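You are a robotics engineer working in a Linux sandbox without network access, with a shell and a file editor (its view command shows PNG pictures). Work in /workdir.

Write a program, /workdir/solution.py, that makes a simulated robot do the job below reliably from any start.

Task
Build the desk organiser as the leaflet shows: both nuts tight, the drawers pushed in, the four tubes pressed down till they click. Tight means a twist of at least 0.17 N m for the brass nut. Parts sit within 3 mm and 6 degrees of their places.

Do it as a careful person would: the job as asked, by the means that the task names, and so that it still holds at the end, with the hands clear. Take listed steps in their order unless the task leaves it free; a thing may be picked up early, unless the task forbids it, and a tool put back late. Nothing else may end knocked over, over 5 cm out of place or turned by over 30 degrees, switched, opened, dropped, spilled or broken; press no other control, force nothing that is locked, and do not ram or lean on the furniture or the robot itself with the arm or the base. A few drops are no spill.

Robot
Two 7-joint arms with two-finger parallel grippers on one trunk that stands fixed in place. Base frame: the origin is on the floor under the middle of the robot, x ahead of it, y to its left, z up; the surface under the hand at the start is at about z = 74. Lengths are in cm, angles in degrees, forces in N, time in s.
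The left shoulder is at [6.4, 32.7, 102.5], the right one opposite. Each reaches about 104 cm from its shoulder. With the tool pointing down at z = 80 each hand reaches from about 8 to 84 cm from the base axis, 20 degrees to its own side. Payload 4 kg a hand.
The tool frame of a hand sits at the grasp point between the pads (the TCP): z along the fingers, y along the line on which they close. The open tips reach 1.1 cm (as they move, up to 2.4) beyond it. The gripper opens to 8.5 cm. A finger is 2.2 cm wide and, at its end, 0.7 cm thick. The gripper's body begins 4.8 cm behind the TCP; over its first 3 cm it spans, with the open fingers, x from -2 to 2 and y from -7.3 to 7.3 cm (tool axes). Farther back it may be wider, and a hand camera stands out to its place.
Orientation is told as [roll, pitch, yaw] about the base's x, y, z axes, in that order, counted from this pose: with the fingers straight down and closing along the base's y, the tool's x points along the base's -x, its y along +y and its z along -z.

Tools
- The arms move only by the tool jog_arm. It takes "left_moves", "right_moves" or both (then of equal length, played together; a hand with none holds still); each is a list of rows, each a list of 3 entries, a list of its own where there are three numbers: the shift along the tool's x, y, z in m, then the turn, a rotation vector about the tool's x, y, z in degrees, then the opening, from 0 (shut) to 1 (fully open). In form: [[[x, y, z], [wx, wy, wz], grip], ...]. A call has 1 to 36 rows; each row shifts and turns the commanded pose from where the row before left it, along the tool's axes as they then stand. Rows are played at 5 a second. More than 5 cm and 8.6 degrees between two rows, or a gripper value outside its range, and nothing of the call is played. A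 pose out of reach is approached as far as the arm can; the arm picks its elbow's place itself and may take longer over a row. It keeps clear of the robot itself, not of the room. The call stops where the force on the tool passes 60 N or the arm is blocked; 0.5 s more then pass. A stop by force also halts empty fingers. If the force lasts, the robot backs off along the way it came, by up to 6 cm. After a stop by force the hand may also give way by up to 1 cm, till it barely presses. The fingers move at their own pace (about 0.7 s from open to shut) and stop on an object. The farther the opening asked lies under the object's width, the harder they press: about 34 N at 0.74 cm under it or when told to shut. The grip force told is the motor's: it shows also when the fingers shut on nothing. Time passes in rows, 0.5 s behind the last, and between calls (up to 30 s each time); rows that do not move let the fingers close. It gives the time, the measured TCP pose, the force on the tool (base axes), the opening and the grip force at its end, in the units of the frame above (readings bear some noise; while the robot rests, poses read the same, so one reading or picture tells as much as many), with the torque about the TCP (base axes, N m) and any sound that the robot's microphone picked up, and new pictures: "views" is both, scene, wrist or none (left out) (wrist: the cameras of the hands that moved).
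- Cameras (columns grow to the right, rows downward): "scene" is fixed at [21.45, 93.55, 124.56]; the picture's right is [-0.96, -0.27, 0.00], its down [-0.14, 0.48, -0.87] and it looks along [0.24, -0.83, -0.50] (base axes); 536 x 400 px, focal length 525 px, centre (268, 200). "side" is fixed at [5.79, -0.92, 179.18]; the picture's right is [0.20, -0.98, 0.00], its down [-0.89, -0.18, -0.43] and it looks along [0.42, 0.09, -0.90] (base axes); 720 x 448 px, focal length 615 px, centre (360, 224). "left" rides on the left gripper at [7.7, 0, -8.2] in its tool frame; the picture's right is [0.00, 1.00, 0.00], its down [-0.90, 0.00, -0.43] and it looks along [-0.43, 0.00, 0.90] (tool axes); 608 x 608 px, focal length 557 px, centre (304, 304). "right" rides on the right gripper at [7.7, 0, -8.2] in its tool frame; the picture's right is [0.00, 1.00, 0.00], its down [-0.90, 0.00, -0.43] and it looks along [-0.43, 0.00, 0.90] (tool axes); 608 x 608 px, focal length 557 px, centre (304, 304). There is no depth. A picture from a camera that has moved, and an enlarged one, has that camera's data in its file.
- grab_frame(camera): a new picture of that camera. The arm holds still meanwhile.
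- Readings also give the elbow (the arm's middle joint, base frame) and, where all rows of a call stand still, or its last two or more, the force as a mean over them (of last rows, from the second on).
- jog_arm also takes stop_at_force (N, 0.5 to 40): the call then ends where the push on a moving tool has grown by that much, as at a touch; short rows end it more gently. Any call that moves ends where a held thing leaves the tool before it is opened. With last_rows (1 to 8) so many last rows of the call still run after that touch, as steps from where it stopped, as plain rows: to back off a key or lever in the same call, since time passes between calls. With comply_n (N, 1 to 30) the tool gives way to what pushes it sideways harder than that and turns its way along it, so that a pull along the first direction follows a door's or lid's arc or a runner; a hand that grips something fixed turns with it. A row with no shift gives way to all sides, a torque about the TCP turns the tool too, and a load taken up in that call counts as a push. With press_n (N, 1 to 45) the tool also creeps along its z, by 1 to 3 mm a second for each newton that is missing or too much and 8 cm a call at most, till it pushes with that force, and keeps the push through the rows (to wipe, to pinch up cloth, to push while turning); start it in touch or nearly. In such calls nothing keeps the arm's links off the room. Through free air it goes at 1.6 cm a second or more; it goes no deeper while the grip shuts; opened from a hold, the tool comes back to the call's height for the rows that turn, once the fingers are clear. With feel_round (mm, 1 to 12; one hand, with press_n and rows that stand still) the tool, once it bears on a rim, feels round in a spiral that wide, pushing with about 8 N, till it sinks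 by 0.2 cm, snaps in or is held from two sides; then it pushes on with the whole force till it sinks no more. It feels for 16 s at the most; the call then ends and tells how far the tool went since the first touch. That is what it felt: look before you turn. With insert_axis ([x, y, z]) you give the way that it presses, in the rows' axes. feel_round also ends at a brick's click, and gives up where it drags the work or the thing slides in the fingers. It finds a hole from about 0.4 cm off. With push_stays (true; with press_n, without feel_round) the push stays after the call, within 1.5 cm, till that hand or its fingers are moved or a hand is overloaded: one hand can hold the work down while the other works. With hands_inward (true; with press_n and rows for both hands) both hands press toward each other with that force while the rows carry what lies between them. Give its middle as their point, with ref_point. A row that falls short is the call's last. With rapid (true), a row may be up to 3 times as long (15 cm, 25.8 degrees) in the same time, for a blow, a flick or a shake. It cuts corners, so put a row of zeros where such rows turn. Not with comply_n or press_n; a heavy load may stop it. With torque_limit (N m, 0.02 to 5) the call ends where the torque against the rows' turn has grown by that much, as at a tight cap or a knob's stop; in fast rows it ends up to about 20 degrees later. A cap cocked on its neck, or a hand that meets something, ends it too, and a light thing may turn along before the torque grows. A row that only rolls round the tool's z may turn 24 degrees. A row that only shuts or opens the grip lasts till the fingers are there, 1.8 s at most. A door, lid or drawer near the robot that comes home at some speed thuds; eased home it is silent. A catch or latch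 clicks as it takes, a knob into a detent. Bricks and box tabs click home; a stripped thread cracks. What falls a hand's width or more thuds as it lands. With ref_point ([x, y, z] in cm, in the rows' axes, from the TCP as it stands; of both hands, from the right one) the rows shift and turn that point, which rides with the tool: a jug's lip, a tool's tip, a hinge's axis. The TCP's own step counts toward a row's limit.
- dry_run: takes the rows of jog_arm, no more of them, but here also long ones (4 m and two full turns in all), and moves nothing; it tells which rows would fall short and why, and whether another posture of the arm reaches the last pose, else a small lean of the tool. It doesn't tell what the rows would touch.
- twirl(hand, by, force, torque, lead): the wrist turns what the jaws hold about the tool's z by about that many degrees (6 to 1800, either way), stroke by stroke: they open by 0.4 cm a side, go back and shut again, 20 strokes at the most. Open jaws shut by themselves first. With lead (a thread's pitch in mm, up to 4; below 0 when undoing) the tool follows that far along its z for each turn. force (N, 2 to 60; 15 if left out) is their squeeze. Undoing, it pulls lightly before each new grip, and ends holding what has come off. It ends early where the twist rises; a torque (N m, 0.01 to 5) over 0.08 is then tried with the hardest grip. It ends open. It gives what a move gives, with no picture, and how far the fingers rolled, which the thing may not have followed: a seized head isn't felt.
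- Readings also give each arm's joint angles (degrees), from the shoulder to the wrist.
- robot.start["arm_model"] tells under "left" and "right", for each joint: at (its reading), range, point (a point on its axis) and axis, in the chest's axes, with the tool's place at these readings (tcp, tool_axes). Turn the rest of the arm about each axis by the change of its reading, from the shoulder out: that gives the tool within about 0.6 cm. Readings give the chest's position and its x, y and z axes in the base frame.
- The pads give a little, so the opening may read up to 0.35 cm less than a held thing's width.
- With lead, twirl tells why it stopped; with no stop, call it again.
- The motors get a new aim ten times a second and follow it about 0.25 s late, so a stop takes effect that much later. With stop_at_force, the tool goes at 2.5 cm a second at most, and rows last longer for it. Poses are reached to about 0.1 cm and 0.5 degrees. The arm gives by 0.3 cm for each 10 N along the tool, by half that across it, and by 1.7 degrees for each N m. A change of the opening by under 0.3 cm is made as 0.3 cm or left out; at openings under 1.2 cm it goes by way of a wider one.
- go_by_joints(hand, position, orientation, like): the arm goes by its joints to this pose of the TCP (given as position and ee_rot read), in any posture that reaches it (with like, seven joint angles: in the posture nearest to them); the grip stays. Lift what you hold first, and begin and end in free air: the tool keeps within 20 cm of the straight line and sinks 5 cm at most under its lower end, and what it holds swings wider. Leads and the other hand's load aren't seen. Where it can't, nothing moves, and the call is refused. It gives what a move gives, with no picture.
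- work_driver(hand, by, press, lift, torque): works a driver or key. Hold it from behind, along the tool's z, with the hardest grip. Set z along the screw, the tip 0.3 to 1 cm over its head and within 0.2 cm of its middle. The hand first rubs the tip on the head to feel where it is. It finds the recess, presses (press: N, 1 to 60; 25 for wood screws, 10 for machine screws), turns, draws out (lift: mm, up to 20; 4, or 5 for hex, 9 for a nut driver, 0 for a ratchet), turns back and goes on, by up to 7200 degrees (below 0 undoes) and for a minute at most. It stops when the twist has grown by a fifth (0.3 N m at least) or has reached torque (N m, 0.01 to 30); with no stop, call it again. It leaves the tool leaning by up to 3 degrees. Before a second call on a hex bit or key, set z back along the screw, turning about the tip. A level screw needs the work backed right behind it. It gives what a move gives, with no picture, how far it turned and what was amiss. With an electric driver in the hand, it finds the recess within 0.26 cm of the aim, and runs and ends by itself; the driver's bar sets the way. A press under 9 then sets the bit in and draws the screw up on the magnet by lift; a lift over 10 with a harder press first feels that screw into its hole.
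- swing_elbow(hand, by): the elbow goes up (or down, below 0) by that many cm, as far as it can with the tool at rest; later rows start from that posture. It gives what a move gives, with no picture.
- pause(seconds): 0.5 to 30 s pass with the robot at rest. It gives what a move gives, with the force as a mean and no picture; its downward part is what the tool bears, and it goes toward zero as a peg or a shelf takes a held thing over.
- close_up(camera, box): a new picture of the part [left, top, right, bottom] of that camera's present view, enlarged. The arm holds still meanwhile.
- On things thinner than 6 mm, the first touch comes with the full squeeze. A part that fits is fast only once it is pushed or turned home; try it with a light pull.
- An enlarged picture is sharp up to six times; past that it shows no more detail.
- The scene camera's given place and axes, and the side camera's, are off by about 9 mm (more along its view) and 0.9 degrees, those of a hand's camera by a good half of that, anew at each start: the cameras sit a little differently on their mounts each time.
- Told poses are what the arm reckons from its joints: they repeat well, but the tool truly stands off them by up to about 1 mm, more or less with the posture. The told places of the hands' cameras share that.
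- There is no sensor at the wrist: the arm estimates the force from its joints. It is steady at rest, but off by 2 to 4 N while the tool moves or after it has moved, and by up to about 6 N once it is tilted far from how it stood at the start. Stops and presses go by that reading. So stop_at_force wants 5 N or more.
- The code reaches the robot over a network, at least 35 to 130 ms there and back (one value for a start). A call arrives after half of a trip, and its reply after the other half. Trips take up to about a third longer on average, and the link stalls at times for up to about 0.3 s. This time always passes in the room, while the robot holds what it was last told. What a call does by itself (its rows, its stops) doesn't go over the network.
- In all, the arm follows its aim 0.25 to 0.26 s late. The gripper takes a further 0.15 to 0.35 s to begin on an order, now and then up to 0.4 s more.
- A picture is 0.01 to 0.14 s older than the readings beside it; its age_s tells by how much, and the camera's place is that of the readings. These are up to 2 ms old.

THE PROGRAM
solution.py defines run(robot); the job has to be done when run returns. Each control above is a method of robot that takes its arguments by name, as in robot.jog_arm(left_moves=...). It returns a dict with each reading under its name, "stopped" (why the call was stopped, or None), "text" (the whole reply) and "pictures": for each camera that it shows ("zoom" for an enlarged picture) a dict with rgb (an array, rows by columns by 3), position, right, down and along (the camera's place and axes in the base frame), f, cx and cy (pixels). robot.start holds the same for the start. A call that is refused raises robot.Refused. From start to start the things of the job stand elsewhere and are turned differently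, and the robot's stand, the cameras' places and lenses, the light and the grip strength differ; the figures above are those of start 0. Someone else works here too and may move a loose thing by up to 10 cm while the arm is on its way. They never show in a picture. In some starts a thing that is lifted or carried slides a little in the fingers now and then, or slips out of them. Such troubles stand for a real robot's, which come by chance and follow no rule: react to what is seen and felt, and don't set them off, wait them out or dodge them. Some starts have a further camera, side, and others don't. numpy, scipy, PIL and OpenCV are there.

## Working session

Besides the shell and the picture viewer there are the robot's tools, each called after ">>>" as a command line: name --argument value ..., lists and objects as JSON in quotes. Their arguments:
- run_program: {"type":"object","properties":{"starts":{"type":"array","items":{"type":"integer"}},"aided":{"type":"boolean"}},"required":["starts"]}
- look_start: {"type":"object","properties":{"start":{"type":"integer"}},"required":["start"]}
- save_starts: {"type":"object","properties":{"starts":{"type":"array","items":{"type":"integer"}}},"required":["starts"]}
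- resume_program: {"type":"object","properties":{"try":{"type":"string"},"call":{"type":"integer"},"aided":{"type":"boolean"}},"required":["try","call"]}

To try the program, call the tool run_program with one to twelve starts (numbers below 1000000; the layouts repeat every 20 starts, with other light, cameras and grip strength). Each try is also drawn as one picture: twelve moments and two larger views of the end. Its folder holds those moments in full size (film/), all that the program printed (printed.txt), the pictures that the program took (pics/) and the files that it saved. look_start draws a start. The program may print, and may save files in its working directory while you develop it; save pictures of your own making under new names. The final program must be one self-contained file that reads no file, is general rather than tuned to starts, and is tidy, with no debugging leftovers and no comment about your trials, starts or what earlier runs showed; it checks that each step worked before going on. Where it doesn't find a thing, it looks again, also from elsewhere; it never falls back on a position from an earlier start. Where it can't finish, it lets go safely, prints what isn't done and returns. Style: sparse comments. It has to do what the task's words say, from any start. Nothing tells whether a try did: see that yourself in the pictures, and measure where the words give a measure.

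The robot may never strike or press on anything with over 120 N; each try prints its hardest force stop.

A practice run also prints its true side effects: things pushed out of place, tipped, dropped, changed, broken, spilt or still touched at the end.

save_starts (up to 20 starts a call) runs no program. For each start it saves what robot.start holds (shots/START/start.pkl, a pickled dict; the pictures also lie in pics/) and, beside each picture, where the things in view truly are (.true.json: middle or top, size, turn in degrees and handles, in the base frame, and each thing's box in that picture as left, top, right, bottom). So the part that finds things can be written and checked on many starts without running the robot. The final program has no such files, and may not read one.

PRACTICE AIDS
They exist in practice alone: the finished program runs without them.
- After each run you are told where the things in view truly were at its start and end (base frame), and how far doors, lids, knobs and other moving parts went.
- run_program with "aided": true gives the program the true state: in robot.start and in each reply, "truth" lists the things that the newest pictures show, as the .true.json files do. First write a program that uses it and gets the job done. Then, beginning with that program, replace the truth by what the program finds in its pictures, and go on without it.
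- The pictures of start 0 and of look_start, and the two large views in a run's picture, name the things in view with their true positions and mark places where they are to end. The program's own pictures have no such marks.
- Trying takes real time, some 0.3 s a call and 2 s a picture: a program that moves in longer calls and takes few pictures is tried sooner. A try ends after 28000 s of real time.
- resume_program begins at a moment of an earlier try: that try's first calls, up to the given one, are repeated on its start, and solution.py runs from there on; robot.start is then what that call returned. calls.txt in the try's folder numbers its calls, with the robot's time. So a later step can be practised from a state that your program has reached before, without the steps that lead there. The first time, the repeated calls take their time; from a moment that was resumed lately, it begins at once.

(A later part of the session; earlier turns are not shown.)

```bash
cd /workdir && cat src/d_parts.py src/e_vision.py
```

```text
ALONG_X = np.array([Y, Z, X]).T
ALONG_Y = np.array([X, Z, -Y]).T


def oblong(x0, x1, y0, y1):
    return np.array([[x0, y0], [x1, y0], [x1, y1], [x0, y1]], float)


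def circle(radius, x=0.0, y=0.0, n=32):
    a = np.arange(n) * 2 * np.pi / n
    return np.c_[x + radius * np.cos(a), y + radius * np.sin(a)]


def rounded(x0, x1, y0, y1, r):
    arcs = circle(r, n=24)[np.arange(25) % 24]
    centres = [(x1 - r, y1 - r), (x0 + r, y1 - r), (x0 + r, y0 + r), (x1 - r, y0 + r)]
    return np.vstack([arcs[6 * i:6 * i + 7] + c for i, c in enumerate(centres)])


def mirrored(half):
    return np.array(half + [(-x, y) for x, y in half[::-1]], float)


def walk(outline, spacing):
    """Points along a closed outline, with the direction and the number of the side at each."""
    sides = np.roll(outline, -1, 0) - outline
    lengths = np.linalg.norm(sides, axis=1)
    n = max(int(lengths.sum() / spacing), 12)
    s = (np.arange(n) + 0.5) * lengths.sum() / n
    i = np.searchsorted(np.cumsum(lengths), s)
    return outline[i] + unit(sides[i]) * (s - np.cumsum(lengths)[i] + lengths[i])[:, None], unit(sides[i]), i


def lifted(points, z):
    return np.c_[points, np.full(len(points), z)]


class Prism:
    """A convex outline drawn out from low to high along the third of the axes."""

    def __init__(self, outline, low, high, paint="wood", axes=np.eye(3), sharp=True):
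        self.outline = cv2.convexHull(np.float32(outline))[:, 0].astype(float)
        self.low, self.high, self.paint, self.axes, self.sharp = low, high, paint, axes, sharp
        sides = unit(np.roll(self.outline, -1, 0) - self.outline)
        self.flanks = lifted(np.c_[sides[:, 1], -sides[:, 0]], 0)
        self.normals = np.vstack([self.flanks, Z, -Z]) @ axes.T
        self.offsets = np.r_[(self.flanks[:, :2] * self.outline).sum(1), high, -low]
        self.corners = np.vstack([lifted(self.outline, low), lifted(self.outline, high)]) @ axes.T

    def distance(self, points):
        return (points @ self.normals.T - self.offsets).max(1)

    def hides(self, eye, points, margin):
        rate = (points - eye) @ self.normals.T
        room = self.offsets + margin - self.normals @ eye
        t = room / np.where(abs(rate) < 1e-9, 1e-9, rate)
        enter, leave = np.where(rate < 0, t, 0).max(1), np.where(rate >= 0, t, 1).min(1)
        return enter < leave

    def edges(self, spacing):
        """Rows of point, direction, the normals of both faces, and kind (1: an outline, 2: a hole's rim, 3: a crease)."""
        points, along, i = walk(self.outline, spacing)
        rows = [np.c_[lifted(points, z), lifted(along, 0), self.flanks[i], np.tile(n, (len(i), 1)), 0 * i]
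                for z, n in ((self.low, -Z), (self.high, Z))]
        count = max(1, int((self.high - self.low) / spacing))
        for corner, a, b in zip(self.outline, self.flanks, np.roll(self.flanks, 1, 0)):
            rows.append([np.r_[corner, z, Z, a, b, a @ b > 0.88]
                         for z in self.low + (np.arange(count) + 0.5) / count * (self.high - self.low)])
        rows = np.vstack(rows)
        return np.c_[(rows[:, :12].reshape(-1, 3) @ self.axes.T).reshape(-1, 12), rows[:, 12]]

    def skin(self, spacing):
        """Rows of point and normal on the faces."""
        def ticks(a, b):
            n = max(1, round((b - a) / spacing))
            return a + (np.arange(n) + 0.5) / n * (b - a)

        points, _, i = walk(self.outline, spacing)
        rows = [np.c_[lifted(points, z), self.flanks[i]] for z in ticks(self.low, self.high)]
        grid = np.array(list(itertools.product(*map(ticks, self.outline.min(0), self.outline.max(0)))))
        grid = grid[(grid @ self.flanks[:, :2].T - self.offsets[:-2]).max(1) < -0.05]
        rows += [np.c_[lifted(grid, z), np.tile(n, (len(grid), 1))] for z, n in ((self.low, -Z), (self.high, Z))]
        return (np.vstack(rows).reshape(-1, 3) @ self.axes.T).reshape(-1, 6)


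def box(x0, x1, y0, y1, z0, z1, paint="wood", sharp=True):
    return Prism(oblong(x0, x1, y0, y1), z0, z1, paint, sharp=sharp)


def plate(outline, paint="wood"):
    return Prism(outline, -0.3, 0.3, paint, ALONG_Y)


class Shape:
    """Prisms with holes (outline, height, facing), sampled for edges and colours."""

    def __init__(self, prisms, holes=(), spacing=0.25, grain=0.6, creases=False):
        self.prisms, self.members = prisms, [(self, Pose())]
        self.corners = np.vstack([p.corners for p in prisms])
        self.low, self.high = self.corners.min(0), self.corners.max(0)
        self.middle = (self.low + self.high) / 2
        self.radius = np.linalg.norm(self.corners - self.middle, axis=1).max()
        edges, skin, self.paints = [np.zeros((0, 13))], [], []
        for prism in prisms:
            others = [p for p in prisms if p is not prism]
            if prism.sharp:
                e = prism.edges(spacing)
                across = 0.03 * (e[:, 6:9] - e[:, 9:12]) * (1 - e[:, 12:])
                edges.append(e[(clearance(others, e[:, :3] + across) > -0.005)
                               & (clearance(others, e[:, :3] - across) > -0.005)])
                for flank, end in ((e[:, 6:9], e[:, 9:12]), (e[:, 9:12], e[:, 6:9])) if creases else ():
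                    inner = ((clearance(others, e[:, :3] + 0.03 * (flank + end)) < 0) & (e[:, 12] == 0)
                             & (clearance(others, e[:, :3] + 0.03 * (flank - end)) > 0))
                    edges.append(np.c_[e[:, :6], flank, -end, 0 * e[:, 12] + 3][inner])
            s = prism.skin(grain)
            s = s[clearance(others, s[:, :3] + 0.03 * s[:, 3:]) > 0]
            for outline, _, _ in holes:
                if prism.paint == "wood":
                    s = s[Prism(outline, -99, 99).distance(s[:, :3]) > 0.15]
            skin.append(s)
            self.paints += [prism.paint] * len(s)
        for outline, z, facing in holes:
            points, along, i = walk(outline, spacing / 1.5)
            inward = lifted(np.c_[-along[:, 1], along[:, 0]], 0)
            edges.append(np.c_[lifted(points, z), lifted(along, 0), inward, np.tile(facing * Z, (len(i), 1)), 0 * i + 2])
        self.edges, self.skin, self.paints = np.vstack(edges), np.vstack(skin), np.array(self.paints)
        self.hull = np.vstack([self.skin[:, :3], self.corners] + [p.edges(grain)[:, :3] for p in prisms if len(p.outline) < 9])

    def distance(self, points, horizon):
        near = points[((points > self.low - horizon) & (points < self.high + horizon)).all(1)]
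        return float(clearance(self.prisms, near).min(initial=horizon))


class Assembly:
    """Several (shape, pose) that move as one; only those shown are sampled, but all hide what is behind them."""

    def __init__(self, shown, others):
        def placed(rows, pose, n):
            turned = (rows[:, 3:n].reshape(-1, 3) @ pose.R.T).reshape(len(rows), -1)
            return np.c_[pose @ rows[:, :3], turned, rows[:, n:]]

        self.edges = np.vstack([placed(s.edges, pose, 12) for s, pose in shown])
        self.skin = np.vstack([placed(s.skin, pose, 6) for s, pose in shown])
        self.paints = np.concatenate([s.paints for s, _ in shown])
        self.members, self.middle, self.radius = shown + others, shown[0][0].middle, shown[0][0].radius


def room_between(a, pose_a, b, pose_b, horizon=1.5):
    """About how far apart two shapes are, up to the horizon."""
    d = pose_a.inv @ pose_b
    if norm(d @ b.middle - np.clip(d @ b.middle, a.low, a.high)) > b.radius + horizon:
        return horizon
    return min(a.distance(d @ b.hull, horizon), b.distance(d.inv @ a.hull, horizon))


def clearance(prisms, points):
    return np.min([p.distance(points) for p in prisms], axis=0) if prisms else np.full(len(points), 99.0)


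def slot(x, y, length):
    return oblong(x - length / 2 - 0.02, x + length / 2 + 0.02, y - 0.32, y + 0.32)


def tab(x, length, root, way):
    shank, tip = sorted((root, root + 0.66 * way)), sorted((root + 0.66 * way, root + 0.8 * way))
    return [box(x - length / 2, x + length / 2, -0.3, 0.3, *shank),
            box(x - length / 2 + 0.14, x + length / 2 - 0.14, -0.16, 0.16, *tip)]


def tube(length, paint):
    return Shape([Prism(circle(1.5), 0, length, paint), Prism(circle(1.0), -0.66, 0, paint),
                  Prism(circle(0.86), -0.8, -0.66, paint)], [(circle(1.32), length, 1)])


# Frames: x to the back, y to the left, z up from the face that the part rests on when built in.
BOARD_TOP, FLOOR_TOP, WALL_HEIGHT, DECK_THICKNESS, ROD_TOP = 1.3, 1.3, 4.2, 0.9, 7.3
DECK_TOP = FLOOR_TOP + WALL_HEIGHT + DECK_THICKNESS
WALL_SLOTS = [slot(x, y, 2.0) for x in (-2.8, 2.8) for y in (-10, 0, 10)]
KNOB = vec(-5.79, 0, 2.18)
RODS = [(2.0, 11.9), (2.0, -11.9)]
TUBE_HOLES = {"green": (-2.7, 3.0), "yellow": (-2.7, 7.7), "blue": (2.7, 3.0), "pink": (2.7, 7.7)}
TUBE_LENGTHS = {"green": 6.0, "yellow": 6.0, "blue": 9.0, "pink": 9.0}
SHAPES = {
    "floor": Shape([Prism(rounded(-7.2, 5.5, -13.5, 13.5, 0.6), 0.15, FLOOR_TOP),
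                    box(4.05, 4.85, 0.8, 9.2, FLOOR_TOP, 2.5), box(4.05, 4.85, -9.2, -0.8, FLOOR_TOP, 2.5)]
                   + [Prism(circle(0.25, *rod, n=8), FLOOR_TOP, ROD_TOP, "steel", sharp=False) for rod in RODS],
                   [(s, FLOOR_TOP, 1) for s in WALL_SLOTS], spacing=0.4, grain=1.2),
    "deck": Shape([Prism(rounded(-5.5, 5.5, -13.5, 13.5, 0.6), 0, DECK_THICKNESS),
                   plate(mirrored([(1.58, 0.9), (2.95, 5.9), (2.95, 6.15), (2.42, 7.45), (2.15, 7.78), (1.75, 7.9)]))],
                  [(s, DECK_THICKNESS, 1) for s in WALL_SLOTS + [slot(0, -2.8, 2.4), slot(0, -5.6, 2.4), slot(0, -8.2, 5.0)]
                   + [circle(1.025, *h) for h in TUBE_HOLES.values()] + [circle(0.32, *r) for r in RODS]],
                  spacing=0.4, grain=1.2),
    "wall": Shape([box(-5, 5, -0.3, 0.3, 0, WALL_HEIGHT)]
                  + [p for x in (-2.8, 2.8) for p in tab(x, 2.0, 0, -1) + tab(x, 2.0, WALL_HEIGHT, 1)], spacing=0.2),
    "cheek": Shape([plate(mirrored([(2.2, 0), (2.0, 2.68)]))] + tab(0, 2.4, 0, -1)
                   + [plate(vec((2.0, 2.68), (1.7, 4.4), (0.9, 4.4), (0.45, 3.6), (0.45, 2.68)) * (s, 1)) for s in (1, -1)],
                   spacing=0.12, grain=0.45),
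    "divider": Shape([plate(mirrored([(4.8, 0), (4.8, 5.5), (4.73, 6.02), (4.45, 6.6), (3.98, 7.08), (3.4, 7.4), (2.8, 7.5)]),
                            "teal")] + tab(0, 5.0, 0, -1), spacing=0.2),
    "reel": Shape([Prism(circle(2.4, n=48), -0.95, 0.95, "tape", ALONG_Y), Prism(circle(1.44), -0.96, 0.96, "red", ALONG_Y),
                   Prism(circle(0.4, n=16), -1.95, 1.95, "red", ALONG_Y)], spacing=0.2, grain=0.45),
    "nut": Shape([Prism(circle(1.24), 0.5, 1.31, "brass"), Prism(circle(1.16), 1.31, 1.4, "brass"),
                  Prism(circle(0.9), 0.38, 0.5, "brass", sharp=False), Prism(circle(0.63, n=24), 0, 0.38, "brass")],
                 [(circle(0.27), 1.4, 1), (circle(0.37), 0, -1)], spacing=0.15, grain=0.35),
    "drawer": Shape([box(-4.47, 4.47, -4.53, 4.53, 0.03, 0.42), box(-4.47, -4.08, -4.53, 4.53, 0.42, 3.9),
                     box(4.08, 4.47, -4.53, 4.53, 0.42, 3.9), box(-4.08, 4.08, -4.53, -4.14, 0.42, 3.9),
                     box(-4.08, 4.08, 4.14, 4.53, 0.42, 3.9), box(-4.51, -4.47, -4.53, 4.53, 0.03, 3.9, "teal"),
                     Prism(circle(0.69, 0, KNOB[2], 24), KNOB[0], -4.51, "brass", ALONG_X)], grain=0.7, creases=True),
    "board": Shape([box(-15, 15, -11.65, 11.65, 0, BOARD_TOP, "board")], spacing=0.7, grain=1.8),
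    "leaflet": Shape([Prism(vec((-0.6, 0), (16, 0), (16, 40), (10, 40)), -23, 23, axes=ALONG_Y, sharp=False)], grain=5),
    **{colour: tube(length, colour) for colour, length in TUBE_LENGTHS.items()},
}


def tip_reach(opening):
    return float(np.interp(opening, (0, 2, 4, 6, 8.5), (2.4, 2.36, 2.2, 1.85, 1.1)))


@functools.lru_cache(maxsize=None)
def _gripper(opening):
    h, tip = opening / 2, tip_reach(opening)
    knuckle = (6.4 + 0.6 * min(opening / 4, 1), -7.4 - opening / 8.5)
    prisms = [box(-2, 2, -2.4, 2.4, -7, -4.7, sharp=False), Prism(circle(4.3, n=12), -14.5, -7, sharp=False),
              Prism(circle(4.8, n=12), -36, -14.5, sharp=False), box(-5.8, -3, -2, 2, -14, -7.2, sharp=False),
              Prism(vec((3, -10.5), (6.2, -7.2), (9.8, -8.9), (8.3, -12.2), (3, -13.5)), -2.3, 2.3, axes=ALONG_Y, sharp=False)]
    for side in (1, -1):
        for half_width, outline in (
                (1.1, [(h, tip), (h + 0.7, tip), (h + 0.7, tip - 3.75), (h, tip - 3.75)]),
                (0.75, [(h + 0.7, tip - 0.6), (h + 1.15, tip - 0.6), (h + 1.35, tip - 1.2), (h + 1.35, tip - 3.75),
                        (h + 0.7, tip - 3.75)]),
                (1.45, [(h + 0.1, tip - 3.75), (h + 1.35, tip - 3.75), (h + 2.85, tip - 4.3), knuckle, (knuckle[0], -9.5),
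                        (2.4, -9.5), (min(h, 2.4), -6)]),
                (2.0, [(h + 0.1, tip - 4.2), (h + 1.4, tip - 4.2), (2.4, -9), (0.6, -9)])):
            prisms.append(Prism(np.array(outline) * (side, 1), -half_width, half_width, axes=ALONG_X, sharp=False))
    shape = Shape(prisms, grain=0.5)
    cells = np.where(shape.hull[:, 2:] > -3, 0.35, np.where(shape.hull[:, 2:] > -14, 1.0, 2.2))
    shape.hull = shape.hull[np.unique(np.c_[np.round(shape.hull / cells), cells], axis=0, return_index=True)[1]]
    return shape


def gripper(opening):
    return _gripper(round(float(opening) * 5) / 5)


# Each paint is a stretch in (log red/green, log green/blue) with the table as white, and a width.
PAINTS = {
    "table": ((-0.01, -0.02), (0.04, 0.07), 0.04), "wood": ((0.10, 0.18), (0.26, 0.48), 0.03),
    "board": ((0.21, 0.18), (0.33, 0.38), 0.025), "tape": ((0.25, 0.58), (0.34, 0.9), 0.05),
    "brass": ((0.14, 0.7), (0.38, 1.25), 0.13), "yellow": ((0.22, 0.85), (0.26, 1.9), 0.08),
    "red": ((0.65, 0.2), (1.2, 0.15), 0.15), "pink": ((0.42, -0.05), (0.72, -0.2), 0.1),
    "blue": ((0.0, -0.26), (-0.6, -0.75), 0.13), "teal": ((-0.2, 0.12), (-1.0, 0.0), 0.1),
    "green": ((-0.2, 0.45), (-0.7, 1.0), 0.16),
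}
TONES = np.float32([[0.35, 0.5, 0.15], [1.2, -1.2, 0], [0.35, 0.35, -0.7]])
DIRECTIONS = 8


def white_of(pictures):
    pixels = np.vstack([cv2.resize(np.float32(rgb), None, fx=0.25, fy=0.25, interpolation=cv2.INTER_AREA).reshape(-1, 3)
                        for rgb in pictures]) + 1
    grey = pixels[(pixels.max(1) < 1.3 * pixels.min(1)) & (pixels.max(1) < 252)]
    if len(grey) < 200:
        return vec(135, 132, 120)
    return np.median(grey[grey[:, 1] >= np.percentile(grey[:, 1], 60)], axis=0)


class View:
    """A picture from a hand camera, with the tool pose at which it was taken."""

    def __init__(self, picture, tcp, mount, opening, white=None):
        axes = Rotation.from_matrix(np.array([picture["right"], picture["down"], picture["along"]]).T).as_matrix()
        self.tool = Pose(tcp, axes @ CAMERA.R.T)
        self.camera = self.tool @ mount
        self.f, self.centre = picture["f"], vec(picture["cx"], picture["cy"]) - 0.5
        self.rgb, self.fingers = np.asarray(picture["rgb"]), gripper(opening)
        self.white = white_of([self.rgb]) if white is None else white
< truncated lines 279-337 >
...2.DIST_L2, 3) for k in range(DIRECTIONS)])

    def cells(self, pixels):
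        column, row = np.moveaxis(np.clip(pixels + 0.5, 0, self.size - 1).astype(int), -1, 0)
        return row, column

    def sample(self, image, points):
        """The image's values where the points show, and -1 for those out of sight."""
        pixels = self.project(points)
        return np.where(self.inside(pixels) & ~self.blind[self.cells(pixels)], np.float32(image[self.cells(pixels)]), -1)

    def unhidden(self, points, blockers):
        """Which points are in the picture and not behind the fingers or the (shape, pose, margin) blockers."""
        seen = self.inside(self.project(points))
        for shape, pose, margin in [(self.fingers, self.tool, 0.06), *blockers]:
            eye, local = pose.inv @ self.camera.p, pose.inv @ points
            if not seen.any():
                break
            if np.linalg.norm(np.cross(unit(local[seen] - eye), shape.middle - eye), axis=1).min() > shape.radius + 0.3:
                continue
            for prism in shape.prisms:
                if prism.distance(eye[None])[0] > 1.5:
                    seen[seen] = ~prism.hides(eye, local[seen], margin)
        return seen

    def visible_edges(self, shape, pose, blockers):
        e = shape.edges
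        e = e[facing(e, unit(pose.inv @ self.camera.p - e[:, :3]))]
        return e[self.unhidden(pose @ e[:, :3], [*itself(shape, pose), *blockers])]

    def colour_match(self, shape, pose, blockers):
        """The paint of each visible point of the shape's faces, and how well the picture matches it."""
        s = shape.skin
        keep = ((unit(pose.inv @ self.camera.p - s[:, :3]) * s[:, 3:]).sum(1) > 0.25) & (shape.paints != "steel")
        keep[keep] = self.unhidden(pose @ s[keep, :3], [*itself(shape, pose), *blockers])
        return shape.paints[keep], self.match(shape.paints[keep], pose @ s[keep, :3])

    def match(self, paints, points):
        row, column = self.cells(self.project(points))
        match = np.zeros(row.shape)
        for name in np.unique(paints):
            match[..., paints == name] = self.paint(name)[row[..., paints == name], column[..., paints == name]]
        return match

    def across(self, edges, pose):
        """Pixels of the edge points and the picture's directions across them (for a hole's rim: inward)."""
        points = pose @ edges[:, :3]
        pixels = self.project(points)
        along = unit(self.project(points + 0.01 * edges[:, 3:6] @ pose.R.T) - pixels)
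        normals = np.c_[-along[:, 1], along[:, 0]]
        flip = ((self.project(points + 0.01 * edges[:, 6:9] @ pose.R.T) - pixels) * normals).sum(1) < 0
        return pixels, np.where(flip[:, None], -normals, normals)

    def find_edges(self, edges, pose, reach):
        """Looks across each edge point for the picture's edge: its pixel, the direction across it, and a weight."""
        pixels, normals = self.across(edges, pose)
        ticks = np.arange(-np.ceil(reach) - 2.5, np.ceil(reach) + 2.6, 0.5)
        along = np.c_[normals[:, 1], -normals[:, 0]]
        profile = 0
        for side in (-1.5, 0, 1.5):
            at = np.float32(pixels[:, None] + normals[:, None] * ticks[:, None] + side * along[:, None])
            profile += cv2.remap(self.smooth, at[..., 0], at[..., 1], cv2.INTER_CUBIC, borderMode=cv2.BORDER_REPLICATE) / 3
        rise, level, ticks = profile[:, 2:] - profile[:, :-2], profile[:, 1:-1], ticks[1:-1]
        slope = (rise / level) @ TONES.T
        strength = np.linalg.norm(slope, axis=2) * np.where((edges[:, 12:] == 2) & (slope[..., 0] > 0), 0.4, 1)
        here = strength[:, 3:-3]
        merit = np.where((here >= strength[:, 2:-4]) & (here > strength[:, 4:-2]) & (here > 0.012),
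                         np.sqrt(np.minimum(here, 0.15)) * np.exp(-(ticks[3:-3] / reach) ** 2), 0)
        row, best = np.arange(len(edges)), merit.argmax(1) + 3
        weights = (merit.max(1) > 0) * np.clip(strength[row, best] / 0.05, 0, 1)
        # Relative contrast peaks on an edge's dark side; the plain contrast gives its true place.
        near = rise[row[:, None], best[:, None] + np.arange(-3, 4)] / level[row, best][:, None]
        plain = ((near @ TONES.T) * slope[row, best][:, None]).sum(2)
        peak = plain[:, 1:-1].argmax(1) + 1
        a, b, c = (plain[row, peak + k] for k in (-1, 0, 1))
        shift = ticks[best + peak - 3] + np.clip(0.25 * (a - c) / np.minimum(a - 2 * b + c, -1e-9), -0.3, 0.3)
        return pixels + normals * shift[:, None], normals, weights


def itself(shape, pose):
    return [(member, pose @ place, -0.025) for member, place in shape.members]


def facing(edges, to_eye):
    a, b, kind = (to_eye * edges[:, 6:9]).sum(-1), (to_eye * edges[:, 9:12]).sum(-1), edges[:, 12]
    return (np.choose(kind.astype(int), (np.maximum(a, b) > 0, a * b < 0, b > 0.2, np.minimum(a, b) > 0))
            & (abs((to_eye * edges[:, 3:6]).sum(-1)) < 0.97))


def spread(shifts, turns, frame=np.eye(3)):
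    """Information matrix of a pose with these standard deviations along the frame's axes (cm, degrees)."""
    both = np.kron(np.eye(2), frame)
    return both @ np.diag(1 / np.r_[shifts, turns] ** 2) @ both.T


class Fit:
    """Pulls a shape's edges onto those in the pictures; the prior is an information matrix about centre."""

    def __init__(self, shape, pose, views, prior, blockers=(), reach=0.4, centre=None):
        self.shape, self.views, self.blockers = shape, views, blockers
        centre = centre or pose
        for k, share in enumerate((1, 1, 0.6, 0.4, 0.25, 0.15, 0.1, 0.1)):
            if k in (0, 2, 5):
                seen = [(view, view.visible_edges(shape, pose, blockers)) for view in views]
                seen = [(view, edges) for view, edges in seen if len(edges) > 3]
            found = []
            for view, edges in seen:
                pixels = max(2.0, share * reach * view.scale(pose @ shape.middle))
                found.append((view, edges[:, :3], pixels, *view.find_edges(edges, pose, pixels)))
            for _ in range(3):
                information, pull, support = prior.copy(), prior @ pose.offset(centre), [np.zeros(1)]
                for view, local, pixels, targets, normals, weights in found:
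                    q = view.camera.inv @ (pose @ local)
                    miss = ((targets - view.project(pose @ local)) * normals).sum(1)
                    grad = view.f / q[:, 2:] * np.c_[normals, -(normals * q[:, :2]).sum(1) / q[:, 2]] @ view.camera.R.T @ pose.R
                    J = np.c_[grad, np.radians(np.cross(local, grad))]
                    w = weights / (1 + (miss / (0.3 * pixels)) ** 2) ** 2 / max(1.0, 0.3 * pixels) ** 2 / max(1.0, len(miss) / 40)
                    information += J.T @ (J * w[:, None])
                    pull += J.T @ (w * miss)
                    support.append(np.minimum(weights * 2, 1) * (abs(miss) < max(1.2, 0.035 * view.scale(pose @ shape.middle))))
                pose = pose.nudged(np.linalg.solve(information, pull))
        support = np.concatenate(support)
        self.pose, self.information, self.support, self.count = pose, information, float(support.mean()), len(support)

    def matches(self):
        return [np.concatenate(m) for m in zip(*(v.colour_match(self.shape, self.pose, self.blockers) for v in self.views))]

    @property
    def colour(self):
        paints, match = self.matches
        _, kind, counts = np.unique(paints, return_inverse=True, return_counts=True)
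        weight = counts[kind] ** -0.5
        return float((match @ weight + 0.25) / (weight.sum() + 0.5))

    @property
    def marks(self):
        """How clearly the faces of a second colour show where they should, from -1 to 1."""
        paints, match = self.matches
        return float(np.tanh((2 * match[paints != self.shape.paints[0]] - 1).sum() / 10))

    @property
    def quality(self):
        return self.support * min(1.0, self.colour / 0.9) * self.count / (self.count + 4)


def some(rows, n):
    return np.random.default_rng(0).permutation(len(rows))[:n]


def colour_merit(view, shape, rows, R, p):
    """For many poses (R, p) at once: how well the faces' colours match."""
    skin, paints = shape.skin[rows], shape.paints[rows]
    eye = np.einsum("nji,nj->ni", R, view.camera.p - p)
    weight = np.clip(unit(eye) @ skin[:, 3:].T, 0, 0.5) + 1e-4
    match = view.match(paints, skin[:, :3] @ R.transpose(0, 2, 1) + p[:, None])
    return (match * weight).sum(1) / weight.sum(1)


def edge_merit(view, shape, rows, R, p, slack):
    """For many poses at once: the share of the edges that have a picture's edge within the slack."""
    edges = shape.edges[rows]
    eye = np.einsum("nji,nj->ni", R, view.camera.p - p)
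    n, m = np.nonzero(facing(edges, unit(eye[:, None] - edges[:, :3])))
    points = np.einsum("kij,kj->ki", R[n], edges[m, :3]) + p[n]
    pixels = view.project(points)
    along = view.project(points + 0.01 * np.einsum("kij,kj->ki", R[n], edges[m, 3:6])) - pixels
    way = np.round(np.arctan2(along[:, 0], -along[:, 1]) / np.pi * DIRECTIONS).astype(int) % DIRECTIONS
    row, column = view.cells(pixels)
    reach = np.maximum(slack * view.f / np.linalg.norm(eye, axis=1), 1.5)[n]
    match = np.where(view.blind[row, column], 0.35, 1 / (1 + (view.edge_gaps[way, row, column] / reach) ** 2))
    return np.bincount(n, match, len(p)) / (np.bincount(n, minlength=len(p)) + 1)


def search(view, shape, rest, yaws, spots, step, most=4, loose=False):
    """The best-looking poses of a shape that rests as told, over the spots (its middle, on the support) and yaws."""
    rest = rest.shifted(-(rest @ shape.middle) * (1, 1, 0))
    spots = spots[view.inside(view.project(spots + rest @ shape.middle), 0)]
    skin = np.flatnonzero(((rest @ shape.skin[:, :3])[:, 2] > 0.05) & (shape.skin[:, 3:] @ rest.R[2] > -0.5)
                          & (shape.paints != "steel"))
    edges = np.flatnonzero((rest @ shape.edges[:, :3])[:, 2] > -0.05)
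    skin, edges = skin[some(skin, 90)], edges[some(edges, 260)]
    present = np.max([view.paint(name) * ~view.blind for name in np.unique(shape.paints[skin])], axis=0)
    size = 2 * int(min(0.4 * shape.radius, 2.0) * view.scale(view.on_level(view.centre, 76)[0])) + 1
    spots = spots[cv2.blur(present, (size, size))[view.cells(view.project(spots + rest @ shape.middle))] > 0.12]
    if not len(spots):
        return []

    def poses(states):
        R = Rotation.from_euler("xyz", states[:, 3:], degrees=True).as_matrix()
        return R @ rest.R, states[:, :3] + R @ rest.p

    def best(states, n, faces, rims=0, slack=0.0):
        merit = []
        for part in np.array_split(states, len(states) // 3000 + 1):
            R, p = poses(part)
            merit.append(np.minimum(colour_merit(view, shape, skin[:faces], R, p), 0.9)
                         * (edge_merit(view, shape, edges[:rims], R, p, slack) if rims else 1))
        merit = np.concatenate(merit)
        order = np.argsort(-merit)[:n]
        order = order[merit[order] > 0.55 * merit.max()]
        return states[order], merit[order]

    states = np.array([np.c_[spots, np.zeros((len(spots), 2)), np.full(len(spots), yaw)] for yaw in yaws]).reshape(-1, 6)
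    states, _ = best(states, 30000, 20)
    states, _ = best(states, 2500, 20, 50, step)
    states, _ = best(states, 600, 60, 260, 0.7 * step)
    seeds = []
    for state in states:
        if len(seeds) < 3 * most and all(norm(state[:2] - s[:2]) > 2 * step or abs(wrap(state[5] - s[5])) > 30 for s in seeds):
            seeds.append(state)
    rng = np.random.default_rng(0)
    swing = np.degrees(1 / shape.radius)
    scatter = step * vec(1, 1, loose, loose * swing, loose * swing, swing * (len(yaws) > 1))
    found = []
    for state in seeds:
        for share in (0.7, 0.5, 0.35, 0.2) * (1 + loose):
            (state,), (merit,) = best(np.vstack([state, state + share * scatter * rng.normal(size=(40, 6))]),
                                      1, 60, 260, share * step)
        R, p = poses(state[None])
        found.append((merit, Pose(p[0], R[0])))
    return sorted(found, key=lambda f: -f[0])[:2 * most]


def tumble(views, shape, pose):
    """The best-looking pose near this one, leaning any way, in all the pictures together."""
    rng, skin, edges = np.random.default_rng(0), some(shape.skin, 100), some(shape.edges, 220)
    R, middle = pose.R[None], (pose @ shape.middle)[None]
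    for size in (1.0, 0.7, 0.5, 0.35, 0.25, 0.18, 0.12, 0.08, 0.05):
        parents = np.arange(600 if size > 0.6 else 300) % len(R)
        steps = size * rng.normal(size=(len(parents), 6)) * (np.arange(len(parents)) >= len(R))[:, None]
        R = Rotation.from_rotvec(steps[:, 3:] * min(2.0 / shape.radius, 0.6)).as_matrix() @ R[parents]
        middle = middle[parents] + 1.3 * steps[:, :3]
        p = middle - R @ shape.middle
        merit = sum(np.minimum(colour_merit(v, shape, skin, R, p), 0.9) * edge_merit(v, shape, edges, R, p, size) for v in views)
        best = np.argsort(-merit)[:16]
        R, middle = R[best], middle[best]
    return Pose(middle[0] - R[0] @ shape.middle, R[0])


def best_of(view, shape, pose, R, p, steps, blockers, slack, most=4):
    """Those of the poses (R, p) near a pose whose edges match best, and whose steps from it differ by more than one."""
    rows = np.flatnonzero(view.unhidden(pose @ shape.edges[:, :3], [*itself(shape, pose), *blockers]))
    merit = edge_merit(view, shape, rows[some(rows, 200)], R, p, slack)
    best = []
    for i in np.argsort(-merit)[:300]:
        if len(best) < most and all(norm(steps[i] - steps[k]) > 1 for k in best):
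            best.append(i)
    return [Pose(p[i], R[i]) for i in best]


def slides(view, shape, pose, point, tool, blockers, any_way=False):
    """The best-looking poses of a held shape that has slid down between the pads, or turned there about the point."""
    ticks = np.arange(-2.1, 2.2, 0.15)
    steps = np.array([s for s in itertools.product(ticks, ticks, np.arange(-24, 25, 3))
                      if any_way or (s[1] > -0.1 and abs(s[0]) < min(0.2 + 0.6 * s[1], 1))])
    R = Rotation.from_rotvec(np.outer(steps[:, 2], tool.R[:, 1]), degrees=True).as_matrix() @ pose.R
    p = pose @ point + steps[:, :2] @ tool.R[:, ::2].T - R @ point
    return best_of(view, shape, pose, R, p, steps / (0.35, 0.35, 7), blockers, 0.1)


def shoves(view, shape, pose, blockers):
    """The best-looking poses of a shape that has been pushed a little way over the table."""
    point = view.on_level(view.centre, pose.p[2] + 4)[0]
    steps = np.array(list(itertools.product(np.arange(-1.4, 1.5, 0.2), np.arange(-1.4, 1.5, 0.2), np.arange(-7.5, 8, 1.5))))
    R = Rotation.from_rotvec(np.outer(steps[:, 2], Z), degrees=True).as_matrix()
    p = point + lifted(steps[:, :2], 0) + R @ (pose.p - point)
    return best_of(view, shape, pose, R @ pose.R, p, steps / (0.5, 0.5, 3.5), blockers, 0.12)
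```

```bash
cd /workdir && cat src/f_world.py
```

```text
def resting(kind, axis=X, degrees=0.0):
    R = turn(axis, degrees)
    return Pose((0, 0, -(SHAPES[kind].corners @ R[2]).min()), R)


# How things may rest: the pose on their support, the period of the yaw, the search step, and whether in a slot.
RESTS = {
    "floor": [(Pose(), 360, 1.0, False)],
    "deck": [(rest, 360, 1.0, False) for rest in (Pose(), Pose((ROD_TOP - 0.5) * Z), resting("deck", Y, -40), resting("deck", Y, 40))],
    "reel": [(Pose(1.6 * Z), 180, 0.45, True), (resting("reel"), 180, 0.45, False),
             (resting("reel", X, 63.5), 360, 0.45, False), (resting("reel", X, 90), 0, 0.45, False)],
    "nut": [(Pose(), 0, 0.3, False), (resting("nut", X, 180), 0, 0.3, False), (resting("nut", Y, 90), 360, 0.3, False)],
    "drawer": [(Pose(), 360, 0.7, False)] + [(resting("drawer", *r), 360, 0.7, False)
                                             for r in ((X, 90), (X, -90), (Y, 90), (X, 180))],
    **{kind: [(Pose(), 180, 0.35, True), (resting(kind, X, 90), period, 0.5, False)]
       for kind, period in (("wall", 180), ("cheek", 360), ("divider", 360))},
    **{kind: [(Pose(), 0, 0.45, True), (resting(kind, Y, 90), 360, 0.5, False), (resting(kind, X, 180), 0, 0.45, False)]
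       for kind in TUBE_LENGTHS},
}
PLATFORMS = {"board": BOARD_TOP, "floor": FLOOR_TOP, "deck": DECK_THICKNESS}
ROUND = {"nut": Z, "reel": Y, **{kind: Z for kind in TUBE_LENGTHS}}
SEEN, CERTAIN, FINE = 0.5, 0.78, 0.25
PAD_LINES = [((-1.07, 0.01, -0.6), (-1.07, 0.01, -2.2)), ((-0.5, 0, -0.04), (0.55, 0, -0.04)), ((1.02, 0.2, -0.24), (1.02, 0.55, -0.24))]


def lookalikes(kind):
    """The turns that leave most of a part's outline as it is."""
    height = {"nut": 1.8, "drawer": 3.93, "divider": 7.5, "cheek": 4.4, **TUBE_LENGTHS}.get(kind)
    spins = [Pose(R=turn(Z, a)) for a in {"drawer": (90, 180, 270), "deck": (180,)}.get(kind, ())]
    return spins + [Pose(height * Z, turn(Y, 180)) @ s for s in [Pose(), *spins] if height]


class Thing:
    def __init__(self, kind, pose):
        self.kind, self.shape, self.pose = kind, SHAPES[kind], pose
        self.seat, self.seen_close = None, False

    @property
    def middle(self):
        return self.pose @ self.shape.middle


def grid(low, high, step):
    return np.stack(np.meshgrid(*(np.arange(a, b + 1e-6, step) for a, b in zip(low, high))), -1).reshape(-1, 2)


def overlap(a, pose_a, b, pose_b):
    if norm(pose_a @ a.middle - pose_b @ b.middle) > a.radius + b.radius:
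        return False
    inner = (pose_b.inv @ pose_a) @ (a.skin[:, :3] - 0.15 * a.skin[:, 3:])
    return (clearance(b.prisms, inner) < 0.1).mean() > 0.3


def distinct(fits, count, least):
    """The best fits that are not in each other's way."""
    kept = []
    for fit in sorted(fits, key=lambda f: -f.quality):
        pairs = [(fit.shape, fit.pose, k.shape, k.pose) for k in kept]
        if len(kept) < count and fit.quality > least and not any(room_between(*p) < -0.15 or overlap(*p) for p in pairs):
            kept.append(fit)
    return kept


class World:
    """What is known of the things on the table; a thing in a hand is not among them."""

    def __init__(self):
        self.table, self.things = 74.0, []

    def all(self, kind):
        return [t for t in self.things if t.kind == kind]

    def add(self, kind, pose):
        self.things.append(Thing(kind, pose))
        return self.things[-1]

    def blockers(self, skip=()):
        return [(t.shape, t.pose, -0.03 if t.kind in PLATFORMS else 0.05)
                for t in self.things if t not in skip and t.kind != "leaflet"]

    def level(self, spots, skip=()):
        """The height of what a thing would rest on at these spots."""
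        z = np.full(len(spots), self.table)
        for t in self.things:
            if t.kind in PLATFORMS and t not in skip:
                local = (t.pose.inv @ lifted(spots, t.pose.p[2]))[:, :2]
                on = ((local > t.shape.low[:2]) & (local < t.shape.high[:2])).all(1)
                z[on] = np.maximum(z[on], t.pose.p[2] + PLATFORMS[t.kind])
        return z

    def room(self, shape, pose, skip=()):
        """The least gap to the other things; flat supports count as a little farther, as their height is well known."""
        gaps = [(pose @ shape.corners)[:, 2].min() - self.table + 0.08]
        gaps += [room_between(shape, pose, t.shape, t.pose) + 0.08 * (t.kind in PLATFORMS) for t in self.things if t not in skip]
        return min(gaps)

    def taken(self, kind, pose, skip):
        """Whether a known thing already fills this place."""
        return any(overlap(SHAPES[kind], pose, t.shape, t.pose)
                   for t in self.things if t not in skip and t.kind not in PLATFORMS and t.kind != "leaflet")

    def fit(self, kind, pose, views, skip=(), extra=(), reach=0.4, slack=1.0):
        spin = 0.3 if kind in ROUND and pose.tilt < 10 else 4
        prior = spread((0.6, 0.6, 0.15 * slack), (slack, slack, spin), pose.R.T)
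        if kind in ROUND:
            prior[3:, 3:] += 10 * np.outer(ROUND[kind], ROUND[kind])
        return Fit(SHAPES[kind], pose, views, prior, self.blockers(skip) + list(extra), reach)

    def settled(self, kind, pose, skip=()):
        """The nearest pose in which the thing rests squarely on what is under it."""
        shape = SHAPES[kind]
        if kind in ROUND:
            axis = pose.R @ ROUND[kind]
            up = np.sign(axis[2]) * axis if abs(axis[2]) > 0.7 else unit(Z - axis[2] * axis)
        else:
            up = max(np.vstack([pose.R.T, -pose.R.T]), key=lambda a: a[2])
        R = aligning(up, Z) @ pose.R
        p = pose @ shape.middle - R @ shape.middle
        heights = [-(shape.corners @ R[2]).min()] + [r.p[2] for r, *_, slotted in RESTS[kind] if slotted]
        level = self.level((pose @ shape.middle)[None, :2], skip)[0]
        return Pose((*p[:2], min(level + np.array(heights), key=lambda z: abs(z - p[2]))), R)

    def refit(self, kind, pose, views, skip=(), extra=()):
        """Fits a loose thing anew; it counts as resting squarely unless the pictures tell against that."""
        free = self.fit(kind, pose, views, skip, extra, slack=3)
        square = self.fit(kind, self.settled(kind, free.pose, skip), views, skip, extra, 0.25, 0.15)
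        return square if square.support > free.support - 0.08 else free

    def right_way_round(self, kind, fit, skip):
        """The fit itself, or that of a lookalike pose if it matches clearly better."""
        def merit(f):
            corners = f.pose @ f.shape.corners
            sunk = self.level((f.pose @ f.shape.middle)[None, :2], skip)[0] - corners[:, 2].min() if kind == "nut" else 0
            # An upturned drawer shows no edge that an upright one lacks.
            upturned = kind == "drawer" and f.pose.tilt > 150
            return f.quality + 0.15 * f.marks + 0.03 * (f is fit) - 0.13 * upturned - 0.6 * np.clip(sunk - 0.15, 0, 0.3)

        return max([fit] + [self.fit(kind, fit.pose @ twin, fit.views, skip, reach=0.25) for twin in lookalikes(kind)], key=merit)

    def organiser(self):
        """The floor with what is built in, and the other things as blockers."""
        built = [t for t in self.things if t.seat]
        plates = [t for t in built if t.kind in ("floor", "wall", "deck", "cheek", "divider")]
        shape = Assembly([(t.shape, t.seat) for t in plates], [(t.shape, t.seat) for t in built if t not in plates])
        return shape, self.blockers(built)

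    def fit_organiser(self, pose, views, extra=(), reach=0.4, slack=1.0):
        shape, blockers = self.organiser()
        prior = spread((0.6, 0.6, 0.06 * slack), (0.15 * slack, 0.15 * slack, 2), pose.R.T)
        return Fit(shape, pose, views, prior, blockers + list(extra), reach, flat(*pose.p[:2], self.table, pose.yaw))

    def find(self, kind, views, low, high, skip=(), yaws=None, count=1, loose=False, least=SEEN):
        """Up to count fits of a kind of thing whose middle lies between low and high, best first."""
        shape, fits = SHAPES[kind], []
        for rest, period, step, slotted in RESTS[kind]:
            spots = grid(low, high, step)
            spots = lifted(spots, self.table if kind in PLATFORMS else self.level(spots, skip))
            for t in self.things:
                if t not in skip and t.kind not in PLATFORMS and t.kind != "leaflet":
                    spots = spots[clearance(t.shape.prisms, t.pose.inv @ (spots + 0.3 * Z)) > 0.1]
            pitch = np.degrees(1.2 * step / shape.radius)
            turns = np.arange(0, period or 1, pitch)
            if slotted:
                spots = spots[spots[:, 2] > self.table + 0.5]
                turns = [t.pose.yaw for t in self.things if t.kind in ("board", "floor")] if period else turns
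            elif yaws is not None:
                turns = np.arange(yaws[0], yaws[1], pitch)
            poses = [f for view in views for f in search(view, shape, rest, turns, spots, step, count + 2, loose)]
            tried = []
            for _, pose in sorted(poses, key=lambda f: -f[0]):
                if len(tried) < 4 * count + 4 and not self.taken(kind, pose, skip) and not any(
                        norm(pose.p - p.p) < step and (not period or abs(wrap(pose.gap(p)[1], period)) < 12) for p in tried):
                    tried.append(pose)
                    fits.append(self.fit(kind, pose, views, skip, reach=0.8 * step, slack=1 + 4 * loose))
            kept = distinct(fits, count, SEEN)
            if len(kept) == count and kept[-1].quality > CERTAIN:
                break
        if loose and len(views) > 1 and not (len(kept) == count and kept[-1].quality > 0.85):
            for fit in sorted(fits, key=lambda f: -f.quality)[:3 + count]:
                showing = [v for v in views if v.inside(v.project(fit.pose @ shape.middle))] or views
                pose = tumble(showing, shape, fit.pose)
                if not self.taken(kind, pose, skip) and (pose @ shape.corners)[:, 2].min() > self.table - 0.5:
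                    fits.append(self.fit(kind, pose, views, skip, reach=0.25, slack=5))
                    fits[-1].support -= 0.04
        return [self.right_way_round(kind, fit, skip) for fit in distinct(fits, count, least)]

    def best_cover(self, spots, marks, half):
        """The oblong of this half size that holds most of the marks on a fine grid: their share, and its pose."""
        marks = np.float32(marks).reshape(-1, int((spots[:, 1] == spots[0, 1]).sum()))
        window, best = lifted(grid((-22, -22), (22, 22), FINE), 0), []
        for yaw in range(-30, 31, 2):
            inside = np.clip((half - abs(window @ turn(Z, yaw))[:, :2]).min(1) + 0.5, 0, 1)
            kernel = np.float32(inside / inside.sum()).reshape(round(44 / FINE) + 1, -1)
            cover = cv2.filter2D(marks, -1, kernel, borderType=cv2.BORDER_CONSTANT)
            best.append((cover.max(), flat(*spots[cover.argmax(), :2], self.table, yaw)))
        return max(best, key=lambda b: b[0])

    def find_board(self, views, low, high):
        """The tray that the parts come on, from the patch of its colour."""
        shape, spots = SHAPES["board"], lifted(grid(low, high, FINE), self.table + BOARD_TOP)
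        patch = np.any([view.sample(view.paint("board") > 0.7, spots) > 0 for view in views], axis=0)
        cover, pose = self.best_cover(spots, patch, shape.high[:2])
        if cover < 0.35:
            return None
        pose = Fit(shape, pose, views, spread((1, 1, 0.01), (0.01, 0.01, 2)), self.blockers(), 1.0).pose
        return flat(*pose.p[:2], self.table, pose.yaw)

    def find_leaflet(self, views, low, high):
        """The standing leaflet, from the dark line at its foot."""
        spots, disc = lifted(grid(low, high, FINE), self.table), np.ones((9, 9), np.uint8)
        lines = [cv2.morphologyEx(np.log(view.smooth[..., 1]), cv2.MORPH_BLACKHAT, disc) > 0.12 for view in views]
        marks = np.array([view.sample(cv2.dilate(np.uint8(line), disc[:5, :5]), spots) for view, line in zip(views, lines)])
        cover, pose = self.best_cover(spots, (marks > 0).sum(0) / ((marks >= 0).sum(0) + 0.5), vec(0, 21))
        return pose if cover > 0.4 else None


def pad_outline(opening):
    """Edge rows along the silhouette of both fingertips, as the hand's camera sees them."""
    h, tip, rows = opening / 2, tip_reach(opening), []
    for side, (a, b) in itertools.product((1, -1), PAD_LINES):
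        a, b = (vec(x, side * (h + y), tip + z) for x, y, z in (a, b))
        rows += [np.r_[a + t * (b - a), unit(b - a), X, Z, 0] for t in np.linspace(0, 1, 8)]
    return np.array(rows)


def calibrate(mount, views, things):
    """The camera's place on the hand, and the flat things' poses, from the fingertips and from views from several sides."""
    poses, pads = [t.pose for t in things], pad_outline(FULL_OPENING)
    still, brightest = copy.copy(views[0]), np.max([v.smooth for v in views], axis=0)
    for reach in (0, 0, 30, 5, 3):
        sights, rough = [], not reach
        for view, (i, thing) in itertools.product(views, enumerate(things)):
            view.camera, pose = view.tool @ mount, poses[i]
            if rough:
                spots = lifted(grid((pose @ thing.shape.middle)[:2] - 2.5, (pose @ thing.shape.middle)[:2] + 2.5, 0.5), pose.p[2])
                pose = next((p for _, p in search(view, thing.shape, Pose(), pose.yaw + vec(-1.5, 0, 1.5), spots, 0.5, 1, True)), pose)
            fit = Fit(thing.shape, pose, [view], spread((1, 1, 1), (1, 1, 2)), reach=0.5 if rough else 0.25)
            if fit.quality > 0.7 and fit.count > 120:
                noise = np.linalg.inv(fit.information) + np.diag([0.05] * 3 + [0.1] * 3) ** 2
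                sights.append((view.tool, view.camera.inv @ fit.pose, i, np.linalg.cholesky(np.linalg.inv(noise)).T))
        # The wide search must not see the edges within the dark fingers.
        still.camera, still.smooth = mount, np.maximum(brightest, np.float32(0.55 * still.white + 12) * (reach > 9))
        targets, normals, weights = still.find_edges(pads, Pose(), reach or 1)

        def unpack(x):
            return CAMERA.nudged(x[:6]), [flat(a, b, x[6], yaw) for a, b, yaw in x[7:].reshape(-1, 3)]

        def misses(x):
            still.camera, at = unpack(x)
            return np.concatenate([x[:6] / np.repeat((0.9, 0.5), 3), (x[6:] - first[6:]) / 5,
                                   ((targets - still.project(pads[:, :3])) * normals).sum(1) * weights * bool(reach) / 2]
                                  + [w @ (tool @ still.camera @ seen).offset(at[i]) for tool, seen, i, w in sights])

        first = np.concatenate([CAMERA.offset(mount), poses[0].p[2:]] + [np.r_[p.p[:2], p.yaw] for p in poses])
        x = least_squares(misses, first, loss="soft_l1", f_scale=1.5).x
        mount, poses = unpack(x)
    for view in views:
        view.camera = view.tool @ mount
    fingers, others = np.split(abs(misses(x)[len(x):]), [len(pads)])
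    good = (others.reshape(-1, 6).max(1) < 3) & (((fingers < 0.7) & (weights > 0.3)).mean() > 0.75)
    return mount, poses, len({id(s[0]) for s, ok in zip(sights, good) if ok})
```

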